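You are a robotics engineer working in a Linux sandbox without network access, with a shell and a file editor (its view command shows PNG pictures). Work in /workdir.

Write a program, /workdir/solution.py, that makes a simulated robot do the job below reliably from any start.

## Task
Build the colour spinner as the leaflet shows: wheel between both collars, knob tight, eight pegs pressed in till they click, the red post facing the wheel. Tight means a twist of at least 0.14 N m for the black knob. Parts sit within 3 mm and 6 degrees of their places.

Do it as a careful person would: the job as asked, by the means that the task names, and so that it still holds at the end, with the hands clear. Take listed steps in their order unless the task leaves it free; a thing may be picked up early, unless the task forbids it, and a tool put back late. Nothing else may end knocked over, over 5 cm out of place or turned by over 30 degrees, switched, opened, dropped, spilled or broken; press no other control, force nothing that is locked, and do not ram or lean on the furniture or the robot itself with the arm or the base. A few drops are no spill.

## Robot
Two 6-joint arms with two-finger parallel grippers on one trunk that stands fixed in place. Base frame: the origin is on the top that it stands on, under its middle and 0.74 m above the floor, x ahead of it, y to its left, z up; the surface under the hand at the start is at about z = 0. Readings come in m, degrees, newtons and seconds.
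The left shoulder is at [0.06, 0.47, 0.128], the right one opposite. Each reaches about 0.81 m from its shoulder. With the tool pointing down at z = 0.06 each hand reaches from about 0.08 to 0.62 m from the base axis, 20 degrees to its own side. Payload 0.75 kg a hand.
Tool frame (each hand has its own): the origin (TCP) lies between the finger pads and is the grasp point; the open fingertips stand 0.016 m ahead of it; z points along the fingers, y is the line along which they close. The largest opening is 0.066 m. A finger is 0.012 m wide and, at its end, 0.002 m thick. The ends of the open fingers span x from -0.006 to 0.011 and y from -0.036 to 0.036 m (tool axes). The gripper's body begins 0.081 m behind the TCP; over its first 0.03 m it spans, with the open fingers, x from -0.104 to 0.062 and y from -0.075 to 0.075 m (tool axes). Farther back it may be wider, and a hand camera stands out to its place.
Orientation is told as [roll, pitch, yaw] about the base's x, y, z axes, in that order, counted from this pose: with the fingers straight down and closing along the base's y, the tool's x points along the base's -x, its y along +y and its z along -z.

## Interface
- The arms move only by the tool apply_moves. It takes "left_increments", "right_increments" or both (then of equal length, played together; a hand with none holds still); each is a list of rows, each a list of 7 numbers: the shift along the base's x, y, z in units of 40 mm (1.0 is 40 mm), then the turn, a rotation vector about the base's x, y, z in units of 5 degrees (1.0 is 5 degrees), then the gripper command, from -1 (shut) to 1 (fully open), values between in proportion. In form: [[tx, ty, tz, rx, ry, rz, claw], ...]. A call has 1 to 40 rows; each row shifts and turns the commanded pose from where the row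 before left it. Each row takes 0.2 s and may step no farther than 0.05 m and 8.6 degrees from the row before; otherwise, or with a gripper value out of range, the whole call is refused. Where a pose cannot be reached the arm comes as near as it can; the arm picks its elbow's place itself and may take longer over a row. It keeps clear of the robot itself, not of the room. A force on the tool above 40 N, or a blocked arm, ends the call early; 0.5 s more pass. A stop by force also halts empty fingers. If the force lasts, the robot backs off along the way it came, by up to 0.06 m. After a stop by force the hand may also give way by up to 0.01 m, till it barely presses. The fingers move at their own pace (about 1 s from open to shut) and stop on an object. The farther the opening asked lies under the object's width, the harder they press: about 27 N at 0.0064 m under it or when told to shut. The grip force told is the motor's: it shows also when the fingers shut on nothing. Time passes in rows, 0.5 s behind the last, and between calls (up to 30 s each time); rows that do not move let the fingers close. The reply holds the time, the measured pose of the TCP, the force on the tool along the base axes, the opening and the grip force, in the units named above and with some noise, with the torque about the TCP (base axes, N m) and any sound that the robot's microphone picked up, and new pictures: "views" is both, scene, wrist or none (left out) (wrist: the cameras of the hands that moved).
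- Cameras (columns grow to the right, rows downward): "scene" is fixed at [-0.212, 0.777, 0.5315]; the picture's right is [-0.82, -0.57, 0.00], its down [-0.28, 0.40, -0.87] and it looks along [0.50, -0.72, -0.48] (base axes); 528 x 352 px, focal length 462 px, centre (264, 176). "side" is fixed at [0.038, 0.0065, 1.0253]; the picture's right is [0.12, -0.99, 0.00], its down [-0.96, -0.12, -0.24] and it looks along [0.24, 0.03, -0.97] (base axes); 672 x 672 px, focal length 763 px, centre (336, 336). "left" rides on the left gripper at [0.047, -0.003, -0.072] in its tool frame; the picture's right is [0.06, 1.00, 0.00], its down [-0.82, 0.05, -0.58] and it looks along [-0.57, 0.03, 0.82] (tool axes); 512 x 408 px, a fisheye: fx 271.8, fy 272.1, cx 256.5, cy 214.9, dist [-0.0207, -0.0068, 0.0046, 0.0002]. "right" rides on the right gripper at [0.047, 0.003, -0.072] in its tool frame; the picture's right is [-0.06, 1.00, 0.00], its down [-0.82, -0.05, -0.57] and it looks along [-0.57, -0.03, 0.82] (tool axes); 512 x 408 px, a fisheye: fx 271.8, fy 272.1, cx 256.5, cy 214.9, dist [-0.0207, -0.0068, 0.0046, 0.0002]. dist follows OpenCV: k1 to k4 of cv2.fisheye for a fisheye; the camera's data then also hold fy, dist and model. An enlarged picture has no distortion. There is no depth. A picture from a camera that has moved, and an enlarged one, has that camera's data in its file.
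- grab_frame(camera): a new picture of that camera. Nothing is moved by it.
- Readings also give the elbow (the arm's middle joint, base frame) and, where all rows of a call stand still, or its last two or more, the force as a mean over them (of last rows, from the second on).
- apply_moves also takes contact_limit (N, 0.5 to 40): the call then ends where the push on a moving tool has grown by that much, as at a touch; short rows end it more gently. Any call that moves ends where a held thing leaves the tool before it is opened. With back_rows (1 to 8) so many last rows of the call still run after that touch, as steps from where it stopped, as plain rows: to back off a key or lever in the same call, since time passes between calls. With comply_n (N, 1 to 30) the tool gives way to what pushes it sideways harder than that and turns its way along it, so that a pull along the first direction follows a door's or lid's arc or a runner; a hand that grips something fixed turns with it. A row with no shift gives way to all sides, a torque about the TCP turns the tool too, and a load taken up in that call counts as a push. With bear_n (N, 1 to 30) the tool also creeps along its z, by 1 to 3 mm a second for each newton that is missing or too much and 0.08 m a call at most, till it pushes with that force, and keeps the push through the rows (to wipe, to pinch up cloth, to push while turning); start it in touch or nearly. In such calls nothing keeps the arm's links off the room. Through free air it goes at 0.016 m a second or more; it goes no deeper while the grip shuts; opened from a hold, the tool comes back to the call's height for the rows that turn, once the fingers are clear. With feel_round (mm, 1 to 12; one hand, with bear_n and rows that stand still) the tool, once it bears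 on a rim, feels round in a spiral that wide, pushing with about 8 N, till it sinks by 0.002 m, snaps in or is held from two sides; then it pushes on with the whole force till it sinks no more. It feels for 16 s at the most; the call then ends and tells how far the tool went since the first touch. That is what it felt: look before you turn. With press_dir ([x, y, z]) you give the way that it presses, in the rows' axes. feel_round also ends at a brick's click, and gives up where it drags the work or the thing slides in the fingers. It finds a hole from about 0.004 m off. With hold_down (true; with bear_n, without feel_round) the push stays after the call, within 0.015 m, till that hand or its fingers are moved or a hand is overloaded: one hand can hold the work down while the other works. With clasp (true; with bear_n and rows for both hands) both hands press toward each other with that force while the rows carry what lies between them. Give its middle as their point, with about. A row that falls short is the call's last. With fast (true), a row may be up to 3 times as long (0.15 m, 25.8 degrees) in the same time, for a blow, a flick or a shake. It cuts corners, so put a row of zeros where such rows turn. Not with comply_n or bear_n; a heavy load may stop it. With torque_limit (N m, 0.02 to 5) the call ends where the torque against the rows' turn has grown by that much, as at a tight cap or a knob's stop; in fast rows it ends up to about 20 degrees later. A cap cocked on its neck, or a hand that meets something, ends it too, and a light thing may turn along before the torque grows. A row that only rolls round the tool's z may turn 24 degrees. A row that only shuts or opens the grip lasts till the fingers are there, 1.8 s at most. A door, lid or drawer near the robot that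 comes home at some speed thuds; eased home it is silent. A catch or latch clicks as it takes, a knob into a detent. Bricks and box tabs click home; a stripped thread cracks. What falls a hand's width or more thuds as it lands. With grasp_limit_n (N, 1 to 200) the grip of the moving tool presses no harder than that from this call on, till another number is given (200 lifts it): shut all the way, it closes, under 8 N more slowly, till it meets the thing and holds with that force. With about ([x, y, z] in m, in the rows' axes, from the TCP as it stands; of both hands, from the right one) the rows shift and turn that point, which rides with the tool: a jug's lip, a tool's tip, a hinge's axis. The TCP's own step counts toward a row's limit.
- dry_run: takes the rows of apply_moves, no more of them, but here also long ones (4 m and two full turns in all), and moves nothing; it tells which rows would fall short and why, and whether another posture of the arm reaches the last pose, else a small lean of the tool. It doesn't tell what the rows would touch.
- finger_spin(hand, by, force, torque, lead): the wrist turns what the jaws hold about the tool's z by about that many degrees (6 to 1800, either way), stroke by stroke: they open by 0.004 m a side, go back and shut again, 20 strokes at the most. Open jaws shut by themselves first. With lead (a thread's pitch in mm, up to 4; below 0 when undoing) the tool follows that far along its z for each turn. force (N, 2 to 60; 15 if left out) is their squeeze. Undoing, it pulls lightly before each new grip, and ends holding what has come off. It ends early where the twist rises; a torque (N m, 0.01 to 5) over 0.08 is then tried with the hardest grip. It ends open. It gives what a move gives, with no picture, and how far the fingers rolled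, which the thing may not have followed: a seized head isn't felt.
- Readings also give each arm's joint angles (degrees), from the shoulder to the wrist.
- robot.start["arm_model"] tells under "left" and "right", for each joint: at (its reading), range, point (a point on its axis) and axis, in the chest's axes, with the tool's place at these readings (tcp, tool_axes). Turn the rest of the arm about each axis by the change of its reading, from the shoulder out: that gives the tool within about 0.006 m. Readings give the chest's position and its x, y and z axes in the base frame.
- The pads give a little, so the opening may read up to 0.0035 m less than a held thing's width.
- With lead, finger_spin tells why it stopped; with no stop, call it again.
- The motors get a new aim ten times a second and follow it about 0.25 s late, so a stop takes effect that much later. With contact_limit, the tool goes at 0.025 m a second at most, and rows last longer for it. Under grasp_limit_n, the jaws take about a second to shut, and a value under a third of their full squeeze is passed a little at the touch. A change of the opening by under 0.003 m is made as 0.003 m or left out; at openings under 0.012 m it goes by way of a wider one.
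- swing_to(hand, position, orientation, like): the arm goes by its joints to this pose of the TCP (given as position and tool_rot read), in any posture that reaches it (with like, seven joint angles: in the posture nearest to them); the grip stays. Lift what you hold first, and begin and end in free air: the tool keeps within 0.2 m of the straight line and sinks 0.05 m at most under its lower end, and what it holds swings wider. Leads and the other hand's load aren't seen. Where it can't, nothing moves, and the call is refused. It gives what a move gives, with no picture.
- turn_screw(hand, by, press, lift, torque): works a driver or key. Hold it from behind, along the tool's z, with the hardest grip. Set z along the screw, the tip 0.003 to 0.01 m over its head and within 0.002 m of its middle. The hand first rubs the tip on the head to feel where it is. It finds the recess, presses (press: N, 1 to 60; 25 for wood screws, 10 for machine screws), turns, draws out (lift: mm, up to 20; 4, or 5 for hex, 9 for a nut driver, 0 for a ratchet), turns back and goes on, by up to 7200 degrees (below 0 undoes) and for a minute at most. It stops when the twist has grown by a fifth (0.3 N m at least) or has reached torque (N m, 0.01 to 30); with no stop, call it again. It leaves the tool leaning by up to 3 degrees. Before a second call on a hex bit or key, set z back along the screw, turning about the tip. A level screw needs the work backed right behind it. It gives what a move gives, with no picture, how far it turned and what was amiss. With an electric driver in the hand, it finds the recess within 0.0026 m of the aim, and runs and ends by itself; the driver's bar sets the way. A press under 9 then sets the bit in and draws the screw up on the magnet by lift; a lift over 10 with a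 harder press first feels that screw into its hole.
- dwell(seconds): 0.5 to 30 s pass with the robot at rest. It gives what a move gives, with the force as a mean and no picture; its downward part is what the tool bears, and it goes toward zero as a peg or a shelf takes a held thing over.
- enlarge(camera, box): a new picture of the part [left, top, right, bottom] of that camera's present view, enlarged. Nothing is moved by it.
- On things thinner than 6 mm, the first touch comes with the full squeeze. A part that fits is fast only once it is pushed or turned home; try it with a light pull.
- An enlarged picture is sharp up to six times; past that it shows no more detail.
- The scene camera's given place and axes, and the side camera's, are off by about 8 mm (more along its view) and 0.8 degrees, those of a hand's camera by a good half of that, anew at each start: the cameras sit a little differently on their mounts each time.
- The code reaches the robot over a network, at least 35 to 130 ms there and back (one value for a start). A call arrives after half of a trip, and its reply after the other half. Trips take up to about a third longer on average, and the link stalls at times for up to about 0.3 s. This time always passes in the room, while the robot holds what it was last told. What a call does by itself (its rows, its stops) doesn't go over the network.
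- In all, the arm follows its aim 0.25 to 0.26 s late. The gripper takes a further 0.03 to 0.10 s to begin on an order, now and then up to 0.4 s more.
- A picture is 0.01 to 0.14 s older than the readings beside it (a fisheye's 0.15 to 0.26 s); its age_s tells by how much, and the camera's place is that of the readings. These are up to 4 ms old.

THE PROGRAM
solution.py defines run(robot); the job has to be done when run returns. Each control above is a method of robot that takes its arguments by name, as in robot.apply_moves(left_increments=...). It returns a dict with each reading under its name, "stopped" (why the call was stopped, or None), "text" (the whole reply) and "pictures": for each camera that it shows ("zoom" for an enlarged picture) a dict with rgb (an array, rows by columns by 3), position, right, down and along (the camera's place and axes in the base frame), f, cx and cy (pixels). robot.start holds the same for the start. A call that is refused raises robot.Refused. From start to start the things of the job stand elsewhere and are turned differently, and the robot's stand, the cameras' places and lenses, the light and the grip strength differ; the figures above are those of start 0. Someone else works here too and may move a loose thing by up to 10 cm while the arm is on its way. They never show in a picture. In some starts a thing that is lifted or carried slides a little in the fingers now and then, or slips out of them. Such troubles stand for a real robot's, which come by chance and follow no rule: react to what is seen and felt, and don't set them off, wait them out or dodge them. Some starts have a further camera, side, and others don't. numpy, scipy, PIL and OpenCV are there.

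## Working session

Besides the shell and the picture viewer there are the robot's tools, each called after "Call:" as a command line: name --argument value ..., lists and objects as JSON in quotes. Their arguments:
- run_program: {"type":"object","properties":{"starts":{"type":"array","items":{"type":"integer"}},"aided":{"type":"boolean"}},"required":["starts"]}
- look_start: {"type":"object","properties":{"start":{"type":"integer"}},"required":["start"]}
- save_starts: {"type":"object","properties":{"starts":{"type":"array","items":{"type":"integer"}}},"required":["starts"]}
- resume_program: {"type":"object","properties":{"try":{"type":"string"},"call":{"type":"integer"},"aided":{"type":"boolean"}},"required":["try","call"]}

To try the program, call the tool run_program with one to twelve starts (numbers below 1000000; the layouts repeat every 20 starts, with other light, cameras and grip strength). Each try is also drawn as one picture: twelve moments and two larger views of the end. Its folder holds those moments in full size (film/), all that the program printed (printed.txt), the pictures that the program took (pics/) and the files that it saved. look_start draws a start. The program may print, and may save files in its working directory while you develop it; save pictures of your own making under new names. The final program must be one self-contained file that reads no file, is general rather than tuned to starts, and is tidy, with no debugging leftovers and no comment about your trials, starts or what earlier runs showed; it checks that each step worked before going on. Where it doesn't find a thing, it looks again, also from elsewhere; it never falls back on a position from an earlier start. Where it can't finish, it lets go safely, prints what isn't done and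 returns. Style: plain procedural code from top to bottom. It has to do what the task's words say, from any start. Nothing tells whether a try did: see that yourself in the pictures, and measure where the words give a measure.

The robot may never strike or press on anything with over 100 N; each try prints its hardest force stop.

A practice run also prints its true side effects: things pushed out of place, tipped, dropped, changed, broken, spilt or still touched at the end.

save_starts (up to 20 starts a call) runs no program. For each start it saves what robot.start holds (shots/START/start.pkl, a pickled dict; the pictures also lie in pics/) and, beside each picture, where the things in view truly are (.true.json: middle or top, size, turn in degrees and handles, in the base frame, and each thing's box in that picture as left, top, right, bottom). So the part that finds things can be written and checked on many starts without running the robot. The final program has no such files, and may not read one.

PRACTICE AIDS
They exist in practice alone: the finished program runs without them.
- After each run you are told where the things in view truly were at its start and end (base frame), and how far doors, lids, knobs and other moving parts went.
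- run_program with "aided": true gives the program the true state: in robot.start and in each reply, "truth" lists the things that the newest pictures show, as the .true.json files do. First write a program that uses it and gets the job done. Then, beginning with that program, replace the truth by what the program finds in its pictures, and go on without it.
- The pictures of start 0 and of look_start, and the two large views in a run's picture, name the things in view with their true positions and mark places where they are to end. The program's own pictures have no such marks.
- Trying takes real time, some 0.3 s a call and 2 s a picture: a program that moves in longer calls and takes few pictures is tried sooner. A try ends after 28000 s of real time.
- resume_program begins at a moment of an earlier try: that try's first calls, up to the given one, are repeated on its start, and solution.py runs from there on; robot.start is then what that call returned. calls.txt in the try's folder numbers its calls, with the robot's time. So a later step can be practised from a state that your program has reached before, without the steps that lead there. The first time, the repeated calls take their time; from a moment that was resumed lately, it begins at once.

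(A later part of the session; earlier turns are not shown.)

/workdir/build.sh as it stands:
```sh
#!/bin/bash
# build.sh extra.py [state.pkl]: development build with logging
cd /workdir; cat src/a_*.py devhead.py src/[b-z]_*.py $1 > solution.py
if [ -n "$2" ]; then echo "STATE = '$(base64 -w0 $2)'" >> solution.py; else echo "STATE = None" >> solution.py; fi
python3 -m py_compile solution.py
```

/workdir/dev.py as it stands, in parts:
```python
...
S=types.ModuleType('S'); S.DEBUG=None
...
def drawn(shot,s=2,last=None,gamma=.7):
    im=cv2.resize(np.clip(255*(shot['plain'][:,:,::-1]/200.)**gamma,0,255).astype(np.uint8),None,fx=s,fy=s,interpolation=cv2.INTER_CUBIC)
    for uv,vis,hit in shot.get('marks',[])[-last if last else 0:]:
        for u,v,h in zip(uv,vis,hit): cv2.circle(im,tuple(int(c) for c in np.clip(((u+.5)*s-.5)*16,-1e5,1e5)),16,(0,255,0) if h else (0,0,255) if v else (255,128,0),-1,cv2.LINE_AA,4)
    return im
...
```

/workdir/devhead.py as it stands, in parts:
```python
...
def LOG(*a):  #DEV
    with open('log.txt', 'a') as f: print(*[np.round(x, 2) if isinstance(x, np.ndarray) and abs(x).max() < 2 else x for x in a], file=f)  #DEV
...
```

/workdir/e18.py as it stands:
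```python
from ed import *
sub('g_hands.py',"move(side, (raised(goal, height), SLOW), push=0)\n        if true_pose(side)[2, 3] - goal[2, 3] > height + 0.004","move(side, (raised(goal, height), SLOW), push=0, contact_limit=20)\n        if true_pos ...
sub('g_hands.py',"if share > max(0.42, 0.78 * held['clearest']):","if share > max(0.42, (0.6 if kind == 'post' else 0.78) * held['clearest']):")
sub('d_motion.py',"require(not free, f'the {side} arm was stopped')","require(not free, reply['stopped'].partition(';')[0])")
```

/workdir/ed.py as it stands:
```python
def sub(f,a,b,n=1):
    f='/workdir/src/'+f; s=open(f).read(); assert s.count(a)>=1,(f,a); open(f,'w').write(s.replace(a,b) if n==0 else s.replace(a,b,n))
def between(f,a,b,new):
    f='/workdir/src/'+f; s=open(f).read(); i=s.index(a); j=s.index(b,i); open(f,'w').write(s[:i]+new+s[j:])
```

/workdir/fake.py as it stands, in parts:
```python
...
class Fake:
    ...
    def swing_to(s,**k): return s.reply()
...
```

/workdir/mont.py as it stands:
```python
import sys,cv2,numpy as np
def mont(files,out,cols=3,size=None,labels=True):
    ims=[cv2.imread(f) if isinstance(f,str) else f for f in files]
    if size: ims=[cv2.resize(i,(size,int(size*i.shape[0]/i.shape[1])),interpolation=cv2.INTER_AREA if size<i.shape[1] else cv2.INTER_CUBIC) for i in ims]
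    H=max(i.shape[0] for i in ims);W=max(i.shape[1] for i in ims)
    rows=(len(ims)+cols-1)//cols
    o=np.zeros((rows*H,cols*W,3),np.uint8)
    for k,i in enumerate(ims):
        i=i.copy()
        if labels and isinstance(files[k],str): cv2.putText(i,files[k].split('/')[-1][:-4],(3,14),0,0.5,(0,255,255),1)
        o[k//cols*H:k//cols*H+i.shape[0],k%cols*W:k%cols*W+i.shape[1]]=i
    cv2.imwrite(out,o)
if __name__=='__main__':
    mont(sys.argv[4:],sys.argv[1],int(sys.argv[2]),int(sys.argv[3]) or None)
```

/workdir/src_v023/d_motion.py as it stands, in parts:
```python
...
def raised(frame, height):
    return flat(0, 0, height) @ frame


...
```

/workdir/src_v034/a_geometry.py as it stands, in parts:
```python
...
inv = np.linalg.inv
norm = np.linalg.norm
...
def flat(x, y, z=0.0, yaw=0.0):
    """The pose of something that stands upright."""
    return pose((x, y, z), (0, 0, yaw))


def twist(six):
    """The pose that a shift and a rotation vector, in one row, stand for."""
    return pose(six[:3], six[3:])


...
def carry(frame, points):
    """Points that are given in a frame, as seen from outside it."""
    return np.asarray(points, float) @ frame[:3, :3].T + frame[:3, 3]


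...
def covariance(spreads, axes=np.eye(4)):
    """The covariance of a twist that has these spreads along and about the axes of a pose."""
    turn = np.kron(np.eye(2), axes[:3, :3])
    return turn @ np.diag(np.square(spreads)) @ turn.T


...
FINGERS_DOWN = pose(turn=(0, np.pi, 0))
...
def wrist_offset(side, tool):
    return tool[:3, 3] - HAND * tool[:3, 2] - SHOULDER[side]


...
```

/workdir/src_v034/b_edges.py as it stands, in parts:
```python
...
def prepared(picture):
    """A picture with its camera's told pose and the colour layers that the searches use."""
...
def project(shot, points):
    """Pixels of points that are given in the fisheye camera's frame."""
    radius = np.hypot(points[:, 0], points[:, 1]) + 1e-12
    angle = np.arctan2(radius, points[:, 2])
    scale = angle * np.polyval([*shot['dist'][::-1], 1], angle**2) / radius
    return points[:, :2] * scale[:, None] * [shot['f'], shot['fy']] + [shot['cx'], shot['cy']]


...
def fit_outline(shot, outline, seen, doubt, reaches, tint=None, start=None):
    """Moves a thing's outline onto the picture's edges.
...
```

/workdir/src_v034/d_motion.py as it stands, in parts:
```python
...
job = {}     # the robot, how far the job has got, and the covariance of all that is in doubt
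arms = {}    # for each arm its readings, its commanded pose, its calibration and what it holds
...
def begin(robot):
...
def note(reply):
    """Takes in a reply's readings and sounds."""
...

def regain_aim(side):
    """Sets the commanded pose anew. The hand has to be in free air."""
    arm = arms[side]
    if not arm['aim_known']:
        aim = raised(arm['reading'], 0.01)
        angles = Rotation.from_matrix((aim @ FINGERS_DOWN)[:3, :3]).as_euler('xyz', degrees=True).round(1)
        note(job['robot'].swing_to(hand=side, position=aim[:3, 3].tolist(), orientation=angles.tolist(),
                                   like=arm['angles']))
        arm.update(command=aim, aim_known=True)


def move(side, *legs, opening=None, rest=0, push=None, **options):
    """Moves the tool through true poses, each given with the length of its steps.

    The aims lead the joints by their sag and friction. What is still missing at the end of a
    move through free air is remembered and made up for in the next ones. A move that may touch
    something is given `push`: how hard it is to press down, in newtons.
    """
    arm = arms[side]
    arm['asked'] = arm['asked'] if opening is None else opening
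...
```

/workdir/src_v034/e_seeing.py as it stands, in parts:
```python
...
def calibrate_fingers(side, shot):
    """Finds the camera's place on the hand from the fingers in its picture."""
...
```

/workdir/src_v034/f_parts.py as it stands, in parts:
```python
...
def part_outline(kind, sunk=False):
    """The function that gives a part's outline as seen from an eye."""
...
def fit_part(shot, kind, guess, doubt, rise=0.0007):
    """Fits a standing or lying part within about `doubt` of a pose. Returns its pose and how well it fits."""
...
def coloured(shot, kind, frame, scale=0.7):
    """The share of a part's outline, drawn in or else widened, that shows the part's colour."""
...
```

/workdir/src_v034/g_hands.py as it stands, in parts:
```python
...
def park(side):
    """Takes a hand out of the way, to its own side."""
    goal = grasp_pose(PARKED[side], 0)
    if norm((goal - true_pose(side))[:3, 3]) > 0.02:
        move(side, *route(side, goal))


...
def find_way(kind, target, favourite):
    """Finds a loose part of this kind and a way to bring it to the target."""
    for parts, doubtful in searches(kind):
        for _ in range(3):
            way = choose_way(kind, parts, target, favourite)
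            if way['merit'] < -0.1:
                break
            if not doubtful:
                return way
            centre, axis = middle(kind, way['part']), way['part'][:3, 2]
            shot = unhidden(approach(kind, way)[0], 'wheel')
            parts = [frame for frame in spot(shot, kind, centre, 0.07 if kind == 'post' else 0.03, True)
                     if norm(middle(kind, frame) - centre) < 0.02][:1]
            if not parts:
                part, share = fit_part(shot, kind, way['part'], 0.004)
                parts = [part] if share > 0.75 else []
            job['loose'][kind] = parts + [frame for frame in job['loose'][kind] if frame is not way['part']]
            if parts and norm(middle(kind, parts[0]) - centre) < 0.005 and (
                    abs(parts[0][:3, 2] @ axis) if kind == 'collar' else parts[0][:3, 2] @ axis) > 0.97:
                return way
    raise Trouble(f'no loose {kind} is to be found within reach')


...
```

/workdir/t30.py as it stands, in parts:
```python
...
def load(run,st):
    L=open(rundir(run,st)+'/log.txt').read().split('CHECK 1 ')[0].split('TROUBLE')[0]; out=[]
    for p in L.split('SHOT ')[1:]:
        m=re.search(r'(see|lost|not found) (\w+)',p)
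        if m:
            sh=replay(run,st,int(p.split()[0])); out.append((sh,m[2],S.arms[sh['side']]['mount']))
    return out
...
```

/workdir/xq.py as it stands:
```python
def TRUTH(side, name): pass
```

View /workdir/v/a.png

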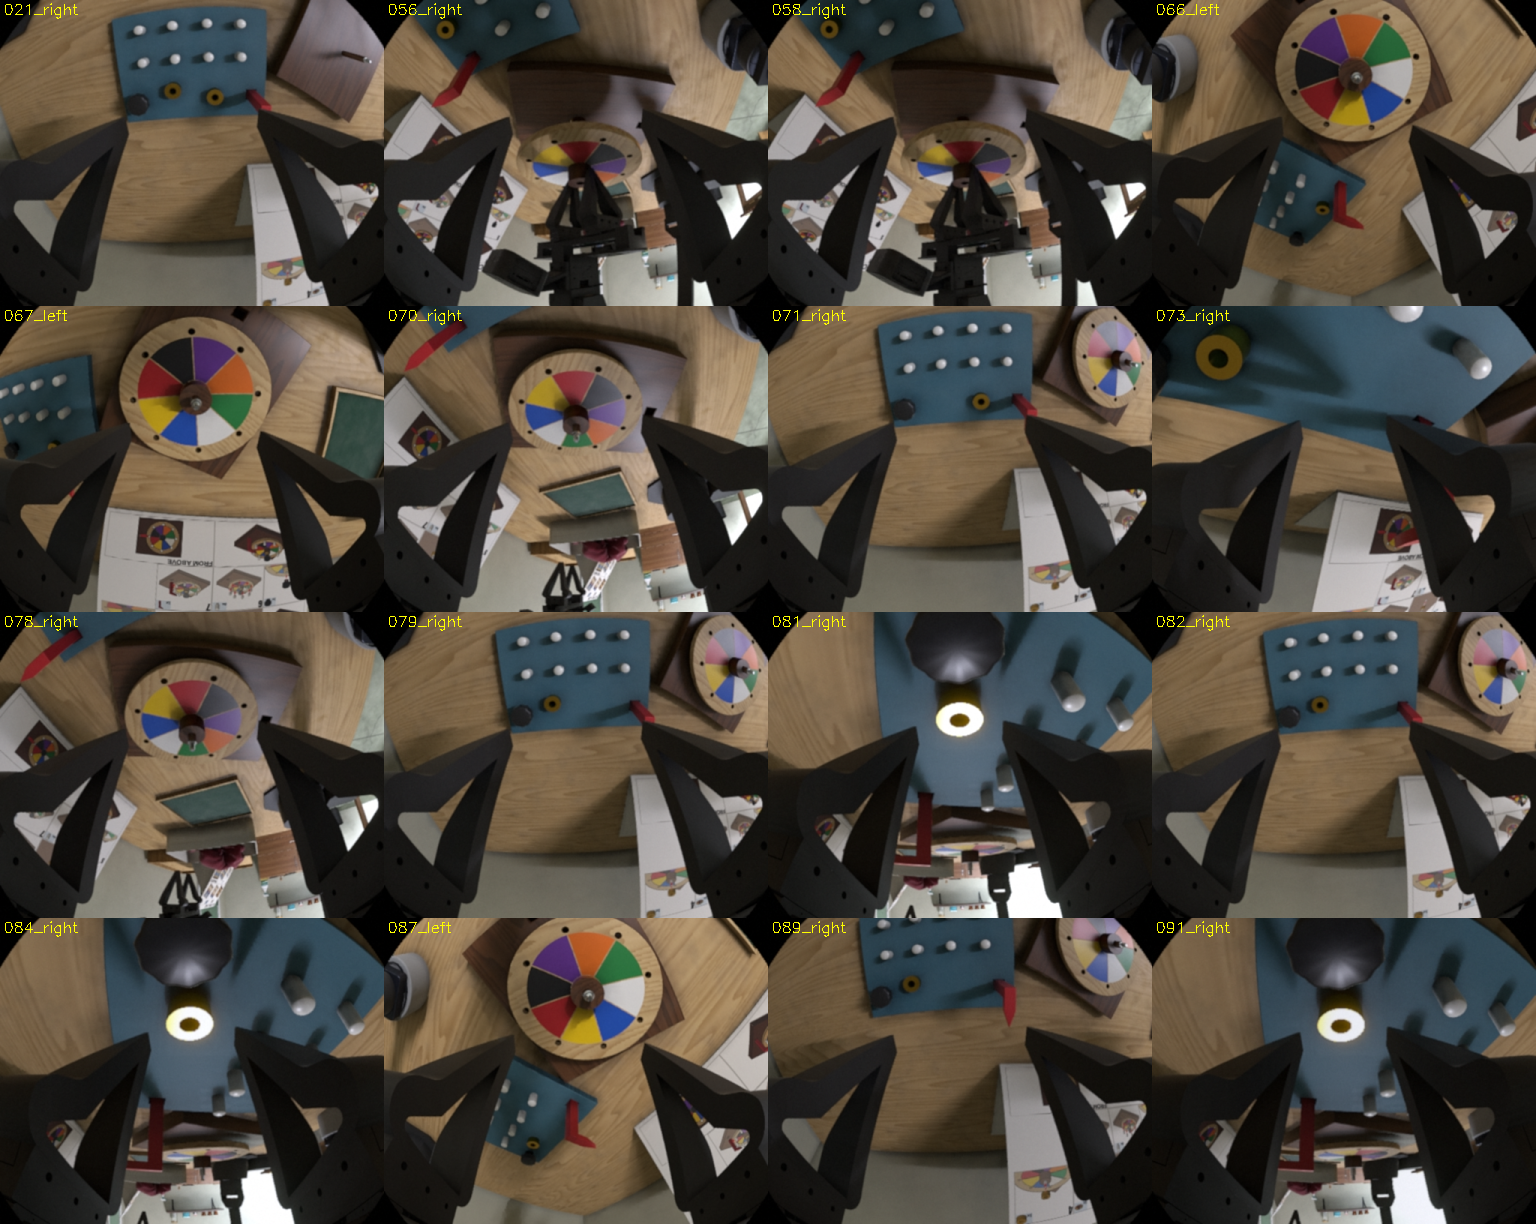

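View /workdir/v/b.png

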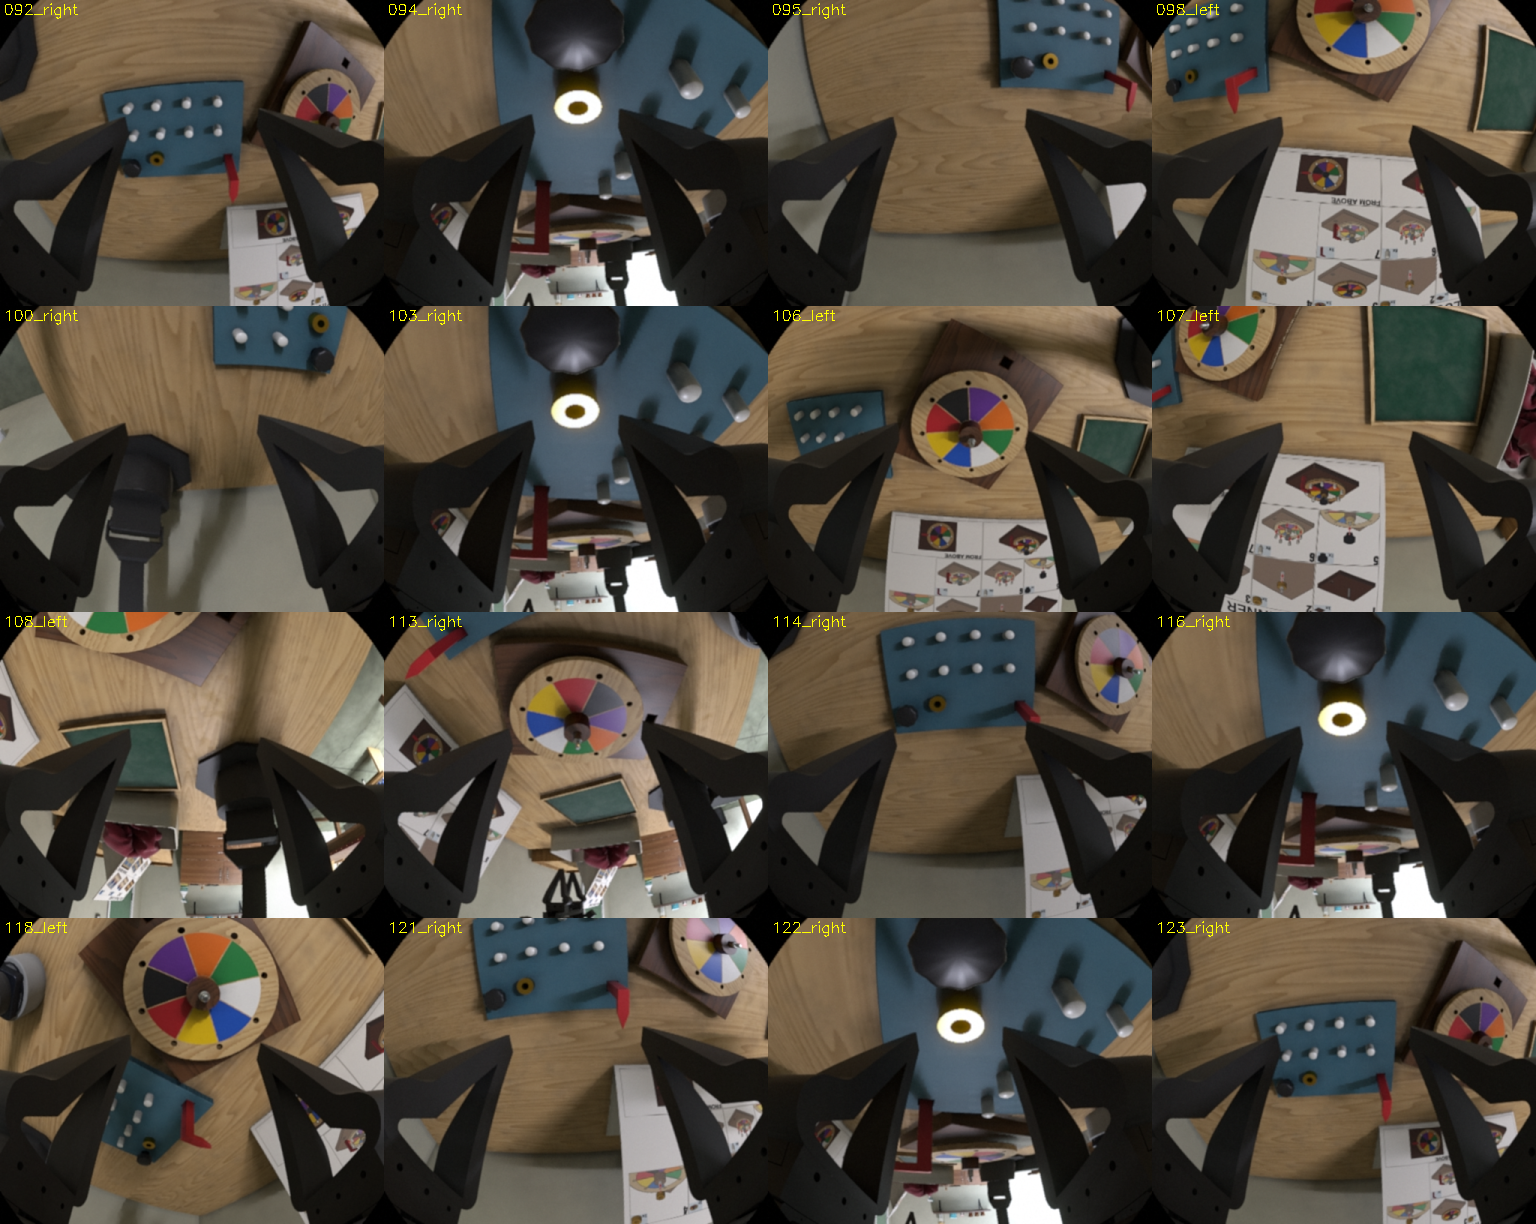

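```bash
cd /workdir && sed -n 1,58p src/b_edges.py; cat runs/035_start226/pics/081_right.json | head -c 900; python3 mont.py v/a.png 4 384 runs/035_start226/pics/{125_right,127_left,128_left,131_right,132_right,133_right,136_right,138_left,139_left,144_right,145_right,146_right,148_right,149_right,151_right,152_right}.png
```

```text
# ---------------------------------------------------------------- pictures and edges

def prepared(picture):
    """A picture with its camera's told pose and the colour layers that the searches use."""
    shot = dict(picture)
    shot['told'] = np.eye(4)
    shot['told'][:3, :3] = Rotation.from_matrix(
        np.array([picture['right'], picture['down'], picture['along']]).T).as_matrix()
    shot['told'][:3, 3] = picture['position']
    rgb = picture['rgb'].astype(np.float32)
    shot['plain'] = rgb * np.float32(100 / np.percentile(rgb[:200, 100:400], 75))
    red, green, blue = np.log(cv2.GaussianBlur(shot['plain'], (0, 0), 1) + 6).transpose(2, 0, 1)
    shot['tints'] = np.dstack([blue - red, red + blue - 2 * green, green])
    rows, columns = np.indices(red.shape)
    shot['free'] = np.hypot(columns - shot['cx'], rows - shot['cy']) < 284
    return shot


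def project(shot, points):
    """Pixels of points that are given in the fisheye camera's frame."""
    radius = np.hypot(points[:, 0], points[:, 1]) + 1e-12
    angle = np.arctan2(radius, points[:, 2])
    scale = angle * np.polyval([*shot['dist'][::-1], 1], angle**2) / radius
    return points[:, :2] * scale[:, None] * [shot['f'], shot['fy']] + [shot['cx'], shot['cy']]


def sample(image, pixels):
    pixels = pixels.astype(np.float32)
    return cv2.remap(image, pixels[..., 0], pixels[..., 1], cv2.INTER_LINEAR,
                     borderMode=cv2.BORDER_REPLICATE)


def in_view(shot, pixels):
    """Which pixels lie in the picture and are not covered by the fingers."""
    height, width = shot['free'].shape
    column, row = np.moveaxis(np.round(pixels).astype(int), -1, 0)
    inside = (column > 2) & (row > 2) & (column < width - 3) & (row < height - 3)
    return inside & shot['free'][np.clip(row, 0, height - 1), np.clip(column, 0, width - 1)]


def find_edges(shot, pixels, normals, reach, tint):
    """How far along each normal the nearest strong edge lies, and its strength.

    Wide searches go by the step in the tints; where `tint` is given, only by steps of that kind.
    """
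    wide = reach > 3
    pitch = max(0.5, reach / 8)
    steps = np.arange(-reach / pitch - 4, reach / pitch + 4.1) * pitch
    along = normals[:, ::-1] * [-1, 1]
    profiles = sum(sample(shot['tints' if wide else 'plain'],
                          (pixels + k * 2 * pitch * along)[:, None] + steps[:, None] * normals[:, None])
                   for k in (-1, 0, 1)) / 3
    rise = (profiles[:, :-4] + profiles[:, 1:-3] - profiles[:, 3:-1] - profiles[:, 4:]) / 2
    if not wide:
        strength = norm(rise, axis=2)
    elif tint is None:
{"position": [0.3465, -0.2422, 0.0931], "right": [-0.9739, -0.2234, 0.0393], "down": [-0.0881, 0.5318, 0.8423], "along": [-0.2091, 0.8168, -0.5377], "f": 271.8, "cx": 256.5, "cy": 214.9, "fy": 272.1, "dist": [-0.0207, -0.0068, 0.0046, 0.0002], "model": "fisheye", "age_s": 0.164}
```

```bash
cd /workdir && cat > t74.py <<'EOF'
from dev import *
import json
from scipy.optimize import least_squares
ims=[]
for n in ('081','084','094','116','122','125','131','145','146'):
    try: d=json.load(open(f'runs/035_start226/pics/{n}_right.json'))
    except: continue
    d['rgb']=cv2.imread(f'runs/035_start226/pics/{n}_right.png')[:,:,::-1].copy()
    sh=S.prepared(d); sh['marks']=[]
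    S.camera=lambda s:s['told']
    m=(d['rgb'][80:200,200:310].min(2)>200)
    if m.sum()<100: print(n,'no glare'); continue
    yy,xx=np.nonzero(m); uv=np.array([xx.mean()+200,yy.mean()+80])
    best=None
    for z in (0.026,):
        r=least_squares(lambda p:S.project(sh,carry(inv(sh['told']),[[*p,z]]))[0]-uv,(0.33,-0.18)).x
        g=flat(*r,z-0.012)
        f,share=S.fit_part(sh,'collar',g,0.004,0.003)
        print(n,r,(f[:3,3]*1000).round(1),'share %.2f col %.2f wide col %.2f'%(share,S.coloured(sh,'collar',f),S.coloured(sh,'collar',f,1.3)), 'rgb',np.median(d['rgb'][80:200,200:310][m],0))
        f,share=S.fit_part(sh,'collar',f,0.001); print('    again %.2f'%share)
    ims.append(drawn(sh,4,1)[280:760,780:1260])
mont(ims,'v/b.png',4,380)
EOF
python3 t74.py | cut -c1-200
```

```text
081 [ 0.33 -0.18] [ 328.8 -182.2   12.7] share 0.29 col 0.29 wide col 0.00 rgb [255. 255. 254.]
    again 0.30
084 [ 0.33 -0.18] [ 328.5 -180.8   12.2] share 0.00 col 0.29 wide col 0.00 rgb [249. 251. 253.]
    again 0.00
094 [ 0.33 -0.18] [ 328.9 -181.6   12.8] share 0.00 col 0.29 wide col 0.00 rgb [253. 254. 254.]
    again 0.26
116 [ 0.33 -0.18] [ 328.7 -181.4   12.3] share 0.00 col 0.29 wide col 0.00 rgb [255. 255. 254.]
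    again 0.33
122 [ 0.33 -0.18] [ 328.9 -181.2   12.3] share 0.28 col 0.29 wide col 0.00 rgb [255. 255. 254.]
    again 0.29
125 [ 0.33 -0.18] [ 329.2 -182.5   12.7] share 0.28 col 0.33 wide col 0.00 rgb [248. 250. 253.]
    again 0.31
131 no glare
145 no glare
146 no glare
```

View /workdir/v/b.png

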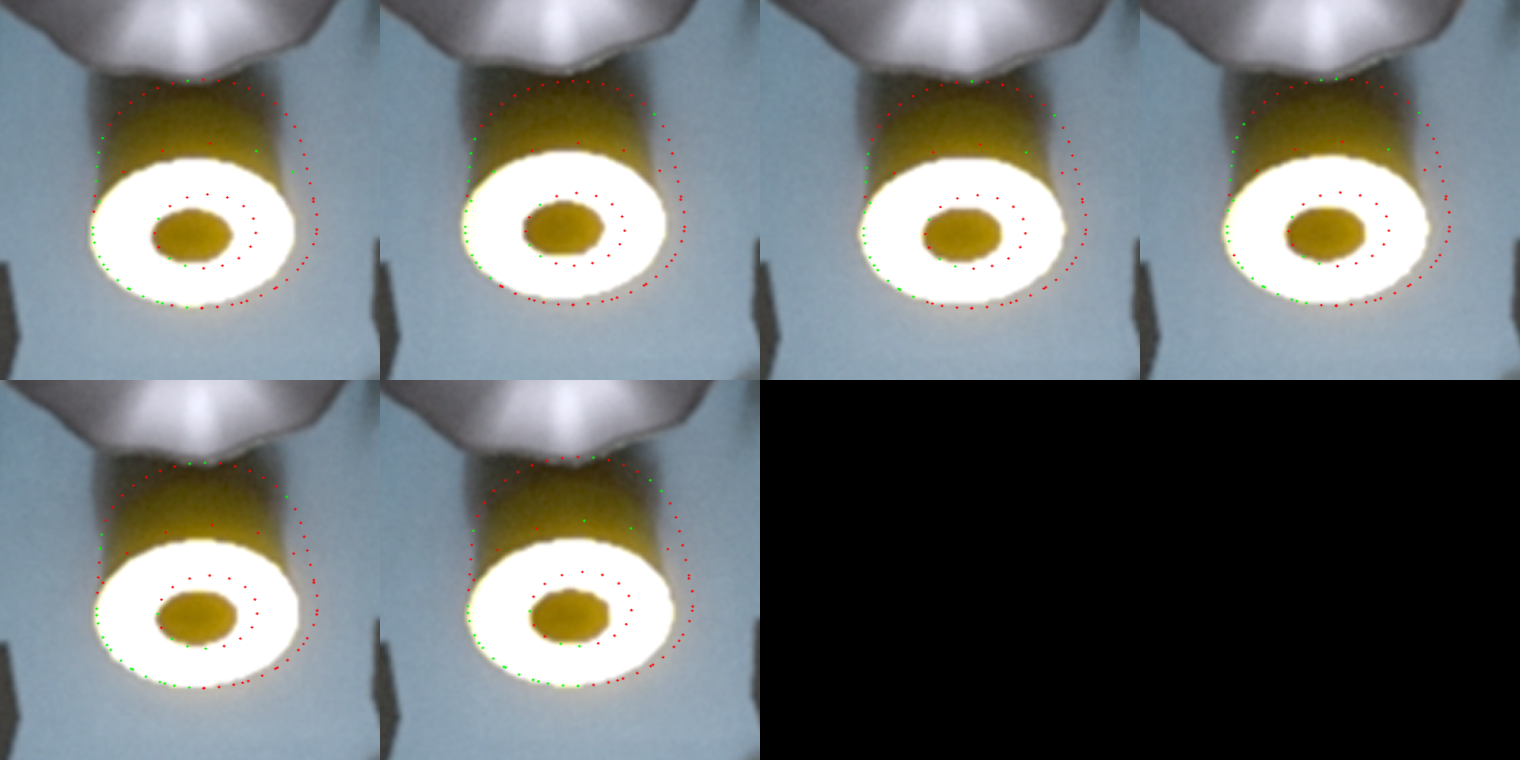

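```bash
cd /workdir && cat > t74.py <<'EOF'
from dev import *
import json
from scipy.optimize import least_squares
ims=[]; rng=np.random.default_rng(0)
for n in ('081','084','094','116','122','125'):
    d=json.load(open(f'runs/035_start226/pics/{n}_right.json'))
    d['rgb']=cv2.imread(f'runs/035_start226/pics/{n}_right.png')[:,:,::-1].copy()
    sh=S.prepared(d); sh['marks']=[]
    S.camera=lambda s:s['told']
    m=(d['rgb'][80:200,200:310].min(2)>200)
    yy,xx=np.nonzero(m); uv=np.array([xx.mean()+200,yy.mean()+80])
    best=[]
    for z in np.arange(0.012,0.03,0.001):
        r=least_squares(lambda p:S.project(sh,carry(inv(sh['told']),[[*p,z]]))[0]-uv,(0.33,-0.18)).x
        g=flat(*r,z-0.012)
        seen=inv(sh['told'])@g
        s,_,share,hits=S.fit_outline(sh,S.part_outline('collar',True),seen,covariance([.002,.002,.002,.01,.01,.001]),(3,2,2))
        best.append((share,g@twist(s)))
    share,f=max(best,key=lambda b:b[0]); f=flat(*f[:3,3])
    res=[]
    for k in range(8):
        g=flat(*rng.normal(0,0.0015,2))@f
        f2,s2=S.fit_part(sh,'collar',g,0.004)
        res.append('%.2f/%.1f'%(s2,1000*norm(f2[:3,3]-f[:3,3])))
    print(n,(f[:3,3]*1000).round(1),'best %.2f col %.2f'%(share,S.coloured(sh,'collar',f)),*res)
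    ims.append(drawn(sh,4,1)[280:760,780:1260])
mont(ims,'v/b.png',3,300)
EOF
python3 t74.py | cut -c1-200; sed -n 56,62p src/b_edges.py
```

```text
081 [ 328.2 -174.     4.3] best 0.66 col 0.33 0.65/0.3 0.65/0.3 0.65/0.3 0.65/0.3 0.65/0.2 0.66/0.3 0.65/0.3 0.65/0.2
084 [ 327.9 -173.4    3.5] best 0.71 col 0.33 0.70/0.2 0.70/0.2 0.70/0.2 0.70/0.2 0.69/0.2 0.69/0.3 0.70/0.2 0.70/0.2
094 [ 327.9 -172.9    3.3] best 0.70 col 0.33 0.68/0.4 0.68/0.4 0.68/0.4 0.68/0.4 0.66/0.3 0.69/0.4 0.68/0.4 0.68/0.3
116 [ 328.1 -173.7    3.7] best 0.69 col 0.33 0.69/0.0 0.69/0.1 0.69/0.0 0.69/0.0 0.69/0.0 0.69/0.1 0.69/0.1 0.68/0.1
122 [ 328.  -173.2    3.6] best 0.68 col 0.33 0.68/0.3 0.66/0.2 0.66/0.4 0.66/0.2 0.66/0.3 0.68/0.3 0.68/0.2 0.68/0.2
125 [ 328.1 -173.6    4. ] best 0.64 col 0.33 0.62/0.1 0.61/0.1 0.64/0.1 0.64/0.0 0.64/0.0 0.64/0.0 0.62/0.1 0.64/0.1
    if not wide:
        strength = norm(rise, axis=2)
    elif tint is None:
        strength = norm(rise * [100, 100, 60], axis=2)
    else:
        strength = np.clip(rise @ tint, 0, None) * 100
    steps, index = steps[2:-2], np.arange(len(pixels))
```

```bash
cd /workdir && cat > e19.py <<'EOF'
from ed import *
between('d_motion.py','def regain_aim(side):','def move(','''def swing_up(side):
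    """Lifts the hand a little, by a call that sets its commanded pose outright."""
    arm = arms[side]
    aim = raised(arm['reading'], 0.01)
    angles = Rotation.from_matrix((aim @ FINGERS_DOWN)[:3, :3]).as_euler('xyz', degrees=True).round(1)
    note(job['robot'].swing_to(hand=side, position=aim[:3, 3].tolist(), orientation=angles.tolist(),
                               like=arm['angles']))
    arm.update(command=aim, aim_known=True)


def regain_aim(side):
    """Makes the commanded pose known again, in free air. An arm that has no room to swing is parked first."""
    try:
        if not arms[side]['aim_known']:
            swing_up(side)
    except job['robot'].Refused:
        LOG('REFUSED')  #DEV
        park(side)
        swing_up(side)


''')
sub('g_hands.py',"parts = [part] if share > 0.75 else []","parts = [part] if share > (0.55 if kind == 'collar' else 0.75) else []  # brass may glare")
EOF
python3 e19.py && python3 lint.py | cut -c1-150 | head -5; grep -n "Refused" devhead.py fake.py | head
```

```text
unused local base_outline {'eye'}
unused local wheel_outline {'eye'}
no docstring: ['untwist', 'raised', 'upright', 'upside_down', 'leaning', 'heading', 'wrap', 'unit', 'wrist_offset', 'tool_reading', 'sample', 'line', 
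devhead.py:22:    def __init__(self, robot, n=0): self.robot, self.n, self.start, self.Refused = robot, n, robot.start, robot.Refused  #DEV
fake.py:4:    class Refused(Exception): pass
```

Call:
save_starts --starts '[300,301,302,303,304,305,306,307,308,309,310,311,312,313,314,315,316,317,318,319]'

```text
shots/300: start.pkl, pics/000_scene.true.json, pics/000_right.true.json, pics/000_left.true.json, pics/000_side.true.json
shots/301: start.pkl, pics/000_scene.true.json, pics/000_right.true.json, pics/000_left.true.json, pics/000_side.true.json
shots/302: start.pkl, pics/000_scene.true.json, pics/000_right.true.json, pics/000_left.true.json, pics/000_side.true.json
shots/303: start.pkl, pics/000_scene.true.json, pics/000_right.true.json, pics/000_left.true.json, pics/000_side.true.json
shots/304: start.pkl, pics/000_scene.true.json, pics/000_right.true.json, pics/000_left.true.json, pics/000_side.true.json
shots/305: start.pkl, pics/000_scene.true.json, pics/000_right.true.json, pics/000_left.true.json, pics/000_side.true.json
shots/306: start.pkl, pics/000_scene.true.json, pics/000_right.true.json, pics/000_left.true.json, pics/000_side.true.json
shots/307: start.pkl, pics/000_scene.true.json, pics/000_right.true.json, pics/000_left.true.json, pics/000_side.true.json
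shots/308: start.pkl, pics/000_scene.true.json, pics/000_right.true.json, pics/000_left.true.json, pics/000_side.true.json
shots/309: start.pkl, pics/000_scene.true.json, pics/000_right.true.json, pics/000_left.true.json, pics/000_side.true.json
shots/310: start.pkl, pics/000_scene.true.json, pics/000_right.true.json, pics/000_left.true.json, pics/000_side.true.json
shots/311: start.pkl, pics/000_scene.true.json, pics/000_right.true.json, pics/000_left.true.json, pics/000_side.true.json
shots/312: start.pkl, pics/000_scene.true.json, pics/000_right.true.json, pics/000_left.true.json, pics/000_side.true.json
shots/313: start.pkl, pics/000_scene.true.json, pics/000_right.true.json, pics/000_left.true.json, pics/000_side.true.json
shots/314: start.pkl, pics/000_scene.true.json, pics/000_right.true.json, pics/000_left.true.json, pics/000_side.true.json
shots/315: start.pkl, pics/000_scene.true.json, pics/000_right.true.json, pics/000_left.true.json, pics/000_side.true.json
shots/316: start.pkl, pics/000_scene.true.json, pics/000_right.true.json, pics/000_left.true.json, pics/000_side.true.json
shots/317: start.pkl, pics/000_scene.true.json, pics/000_right.true.json, pics/000_left.true.json, pics/000_side.true.json
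shots/318: start.pkl, pics/000_scene.true.json, pics/000_right.true.json, pics/000_left.true.json, pics/000_side.true.json
shots/319: start.pkl, pics/000_scene.true.json, pics/000_right.true.json, pics/000_left.true.json, pics/000_side.true.json
```

Call:
save_starts --starts '[320,321,322,323,324,325,326,327,328,329,330,331,332,333,334,335,336,337,338,339]'

```text
shots/320: start.pkl, pics/000_scene.true.json, pics/000_right.true.json, pics/000_left.true.json, pics/000_side.true.json
shots/321: start.pkl, pics/000_scene.true.json, pics/000_right.true.json, pics/000_left.true.json, pics/000_side.true.json
shots/322: start.pkl, pics/000_scene.true.json, pics/000_right.true.json, pics/000_left.true.json, pics/000_side.true.json
shots/323: start.pkl, pics/000_scene.true.json, pics/000_right.true.json, pics/000_left.true.json, pics/000_side.true.json
shots/324: start.pkl, pics/000_scene.true.json, pics/000_right.true.json, pics/000_left.true.json, pics/000_side.true.json
shots/325: start.pkl, pics/000_scene.true.json, pics/000_right.true.json, pics/000_left.true.json, pics/000_side.true.json
shots/326: start.pkl, pics/000_scene.true.json, pics/000_right.true.json, pics/000_left.true.json, pics/000_side.true.json
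shots/327: start.pkl, pics/000_scene.true.json, pics/000_right.true.json, pics/000_left.true.json, pics/000_side.true.json
shots/328: start.pkl, pics/000_scene.true.json, pics/000_right.true.json, pics/000_left.true.json, pics/000_side.true.json
shots/329: start.pkl, pics/000_scene.true.json, pics/000_right.true.json, pics/000_left.true.json, pics/000_side.true.json
shots/330: start.pkl, pics/000_scene.true.json, pics/000_right.true.json, pics/000_left.true.json, pics/000_side.true.json
shots/331: start.pkl, pics/000_scene.true.json, pics/000_right.true.json, pics/000_left.true.json, pics/000_side.true.json
shots/332: start.pkl, pics/000_scene.true.json, pics/000_right.true.json, pics/000_left.true.json, pics/000_side.true.json
shots/333: start.pkl, pics/000_scene.true.json, pics/000_right.true.json, pics/000_left.true.json, pics/000_side.true.json
shots/334: start.pkl, pics/000_scene.true.json, pics/000_right.true.json, pics/000_left.true.json, pics/000_side.true.json
shots/335: start.pkl, pics/000_scene.true.json, pics/000_right.true.json, pics/000_left.true.json, pics/000_side.true.json
shots/336: start.pkl, pics/000_scene.true.json, pics/000_right.true.json, pics/000_left.true.json, pics/000_side.true.json
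shots/337: start.pkl, pics/000_scene.true.json, pics/000_right.true.json, pics/000_left.true.json, pics/000_side.true.json
shots/338: start.pkl, pics/000_scene.true.json, pics/000_right.true.json, pics/000_left.true.json, pics/000_side.true.json
shots/339: start.pkl, pics/000_scene.true.json, pics/000_right.true.json, pics/000_left.true.json, pics/000_side.true.json
```

Call:
save_starts --starts '[340,341,342,343,344,345,346,347,348,349,350,351,352,353,354,355,356,357,358,359]'

```text
shots/340: start.pkl, pics/000_scene.true.json, pics/000_right.true.json, pics/000_left.true.json, pics/000_side.true.json
shots/341: start.pkl, pics/000_scene.true.json, pics/000_right.true.json, pics/000_left.true.json, pics/000_side.true.json
shots/342: start.pkl, pics/000_scene.true.json, pics/000_right.true.json, pics/000_left.true.json, pics/000_side.true.json
shots/343: start.pkl, pics/000_scene.true.json, pics/000_right.true.json, pics/000_left.true.json, pics/000_side.true.json
shots/344: start.pkl, pics/000_scene.true.json, pics/000_right.true.json, pics/000_left.true.json, pics/000_side.true.json
shots/345: start.pkl, pics/000_scene.true.json, pics/000_right.true.json, pics/000_left.true.json, pics/000_side.true.json
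shots/346: start.pkl, pics/000_scene.true.json, pics/000_right.true.json, pics/000_left.true.json, pics/000_side.true.json
shots/347: start.pkl, pics/000_scene.true.json, pics/000_right.true.json, pics/000_left.true.json, pics/000_side.true.json
shots/348: start.pkl, pics/000_scene.true.json, pics/000_right.true.json, pics/000_left.true.json, pics/000_side.true.json
shots/349: start.pkl, pics/000_scene.true.json, pics/000_right.true.json, pics/000_left.true.json, pics/000_side.true.json
shots/350: start.pkl, pics/000_scene.true.json, pics/000_right.true.json, pics/000_left.true.json, pics/000_side.true.json
shots/351: start.pkl, pics/000_scene.true.json, pics/000_right.true.json, pics/000_left.true.json, pics/000_side.true.json
shots/352: start.pkl, pics/000_scene.true.json, pics/000_right.true.json, pics/000_left.true.json, pics/000_side.true.json
shots/353: start.pkl, pics/000_scene.true.json, pics/000_right.true.json, pics/000_left.true.json, pics/000_side.true.json
shots/354: start.pkl, pics/000_scene.true.json, pics/000_right.true.json, pics/000_left.true.json, pics/000_side.true.json
shots/355: start.pkl, pics/000_scene.true.json, pics/000_right.true.json, pics/000_left.true.json, pics/000_side.true.json
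shots/356: start.pkl, pics/000_scene.true.json, pics/000_right.true.json, pics/000_left.true.json, pics/000_side.true.json
shots/357: start.pkl, pics/000_scene.true.json, pics/000_right.true.json, pics/000_left.true.json, pics/000_side.true.json
shots/358: start.pkl, pics/000_scene.true.json, pics/000_right.true.json, pics/000_left.true.json, pics/000_side.true.json
shots/359: start.pkl, pics/000_scene.true.json, pics/000_right.true.json, pics/000_left.true.json, pics/000_side.true.json
```

```bash
cd /workdir && cat > t75.py <<'EOF'
from dev import *
S.DEBUG=None
rows=[]
for f in sorted(glob.glob('shots/*/start.pkl'),key=lambda f:int(f.split('/')[1])):
    n=int(f.split('/')[1]); s=pickle.load(open(f,'rb'))
    class R: start=s
    S.begin(R)
    out={}
    def L(*a): out[a[1]]=(a[2],a[3])
    S.LOG=L
    for side in ('left','right'):
        S.calibrate_fingers(side,S.prepared(s['pictures'][side]))
    l,r=np.array(s['left_position']),np.array(s['right_position'])
    span=[norm(S.wrist_offset(k,S.arms[k]['reading'])) for k in ('left','right')]
    br=[np.percentile(s['pictures'][k]['rgb'],[50,99]) for k in ('left','right')]
    rows.append((n,span[0],span[1],norm((l-r)[:2]),out['left'][1],out['right'][1],l,r,br,out['left'][0],out['right'][0]))
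A=np.array([r[:6] for r in rows])
print('n',len(A),'min',A.min(0),'max',A.max(0))
print('left pos',np.min([r[6] for r in rows],0),np.max([r[6] for r in rows],0),'right',np.min([r[7] for r in rows],0),np.max([r[7] for r in rows],0))
print('shifts',np.min([r[9] for r in rows],0),np.max([r[9] for r in rows],0),np.min([r[10] for r in rows],0),np.max([r[10] for r in rows],0))
for r in rows:
    if r[1]>0.592 or r[3]<0.245 or min(r[4],r[5])<0.86: print(r[0],'span %.3f %.3f apart %.3f fingers %.2f %.2f'%r[1:6],r[6],r[7],*r[8])
print('darkest',sorted((int(min(b[0] for b in r[8])),r[0]) for r in rows)[:8],'brightest',sorted((int(max(b[0] for b in r[8])),r[0]) for r in rows)[-8:])
EOF
python3 t75.py | cut -c1-220 | head -50
```

```text
n 82 min [0.   0.43 0.39 0.22 0.93 0.95] max [359.     0.61   0.54   0.89   1.     1.  ]
left pos [0.28 0.03 0.2 ] [0.4  0.47 0.29] right [ 0.27 -0.42  0.22] [ 0.42 -0.16  0.35]
shifts [-10.05  -7.45 -11.67] [12.85  8.82 17.21] [-10.02  -6.49 -10.5 ] [ 8.35  7.38 11.57]
1 span 0.593 0.497 apart 0.279 fingers 0.97 0.99 [0.35 0.04 0.21] [ 0.27 -0.22  0.3 ] [ 84. 210.] [ 53. 140.]
3 span 0.593 0.495 apart 0.255 fingers 0.99 1.00 [0.35 0.04 0.21] [ 0.36 -0.21  0.22] [ 70. 188.] [ 62. 153.]
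5 span 0.593 0.522 apart 0.248 fingers 1.00 1.00 [0.35 0.04 0.21] [ 0.29 -0.2   0.3 ] [ 65. 161.] [ 61. 151.]
7 span 0.593 0.501 apart 0.223 fingers 0.98 1.00 [0.35 0.04 0.21] [ 0.31 -0.17  0.24] [ 58. 175.] [ 57. 147.]
225 span 0.605 0.492 apart 0.242 fingers 0.97 1.00 [0.35 0.03 0.21] [ 0.36 -0.21  0.22] [ 64. 181.] [ 60. 152.]
311 span 0.582 0.513 apart 0.232 fingers 0.97 1.00 [0.35 0.06 0.21] [ 0.31 -0.17  0.26] [ 68. 188.] [ 70. 183.]
313 span 0.593 0.495 apart 0.394 fingers 0.98 0.98 [0.35 0.04 0.21] [ 0.41 -0.34  0.25] [ 59. 171.] [ 63. 141.]
317 span 0.595 0.493 apart 0.357 fingers 0.97 1.00 [0.35 0.04 0.21] [ 0.42 -0.31  0.22] [ 63. 155.] [ 61. 144.]
319 span 0.593 0.495 apart 0.353 fingers 1.00 1.00 [0.35 0.04 0.21] [ 0.4  -0.31  0.24] [ 79. 211.] [ 82. 160.]
332 span 0.590 0.532 apart 0.221 fingers 1.00 1.00 [0.35 0.05 0.21] [ 0.31 -0.17  0.29] [ 82. 211.] [ 60. 159.]
344 span 0.598 0.483 apart 0.302 fingers 0.97 1.00 [0.29 0.04 0.27] [ 0.32 -0.26  0.27] [ 54. 171.] [ 64. 155.]
345 span 0.606 0.494 apart 0.242 fingers 1.00 1.00 [0.35 0.03 0.21] [ 0.29 -0.21  0.27] [ 70. 183.] [ 62. 160.]
darkest [(51, 347), (53, 1), (53, 10), (54, 312), (54, 339), (54, 344), (54, 357), (55, 15)] brightest [(84, 318), (86, 322), (89, 350), (89, 354), (90, 314), (94, 337), (96, 9), (101, 315)]
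```

```bash
cd /workdir && ./build.sh xq.py
```

```text
(no output)
```

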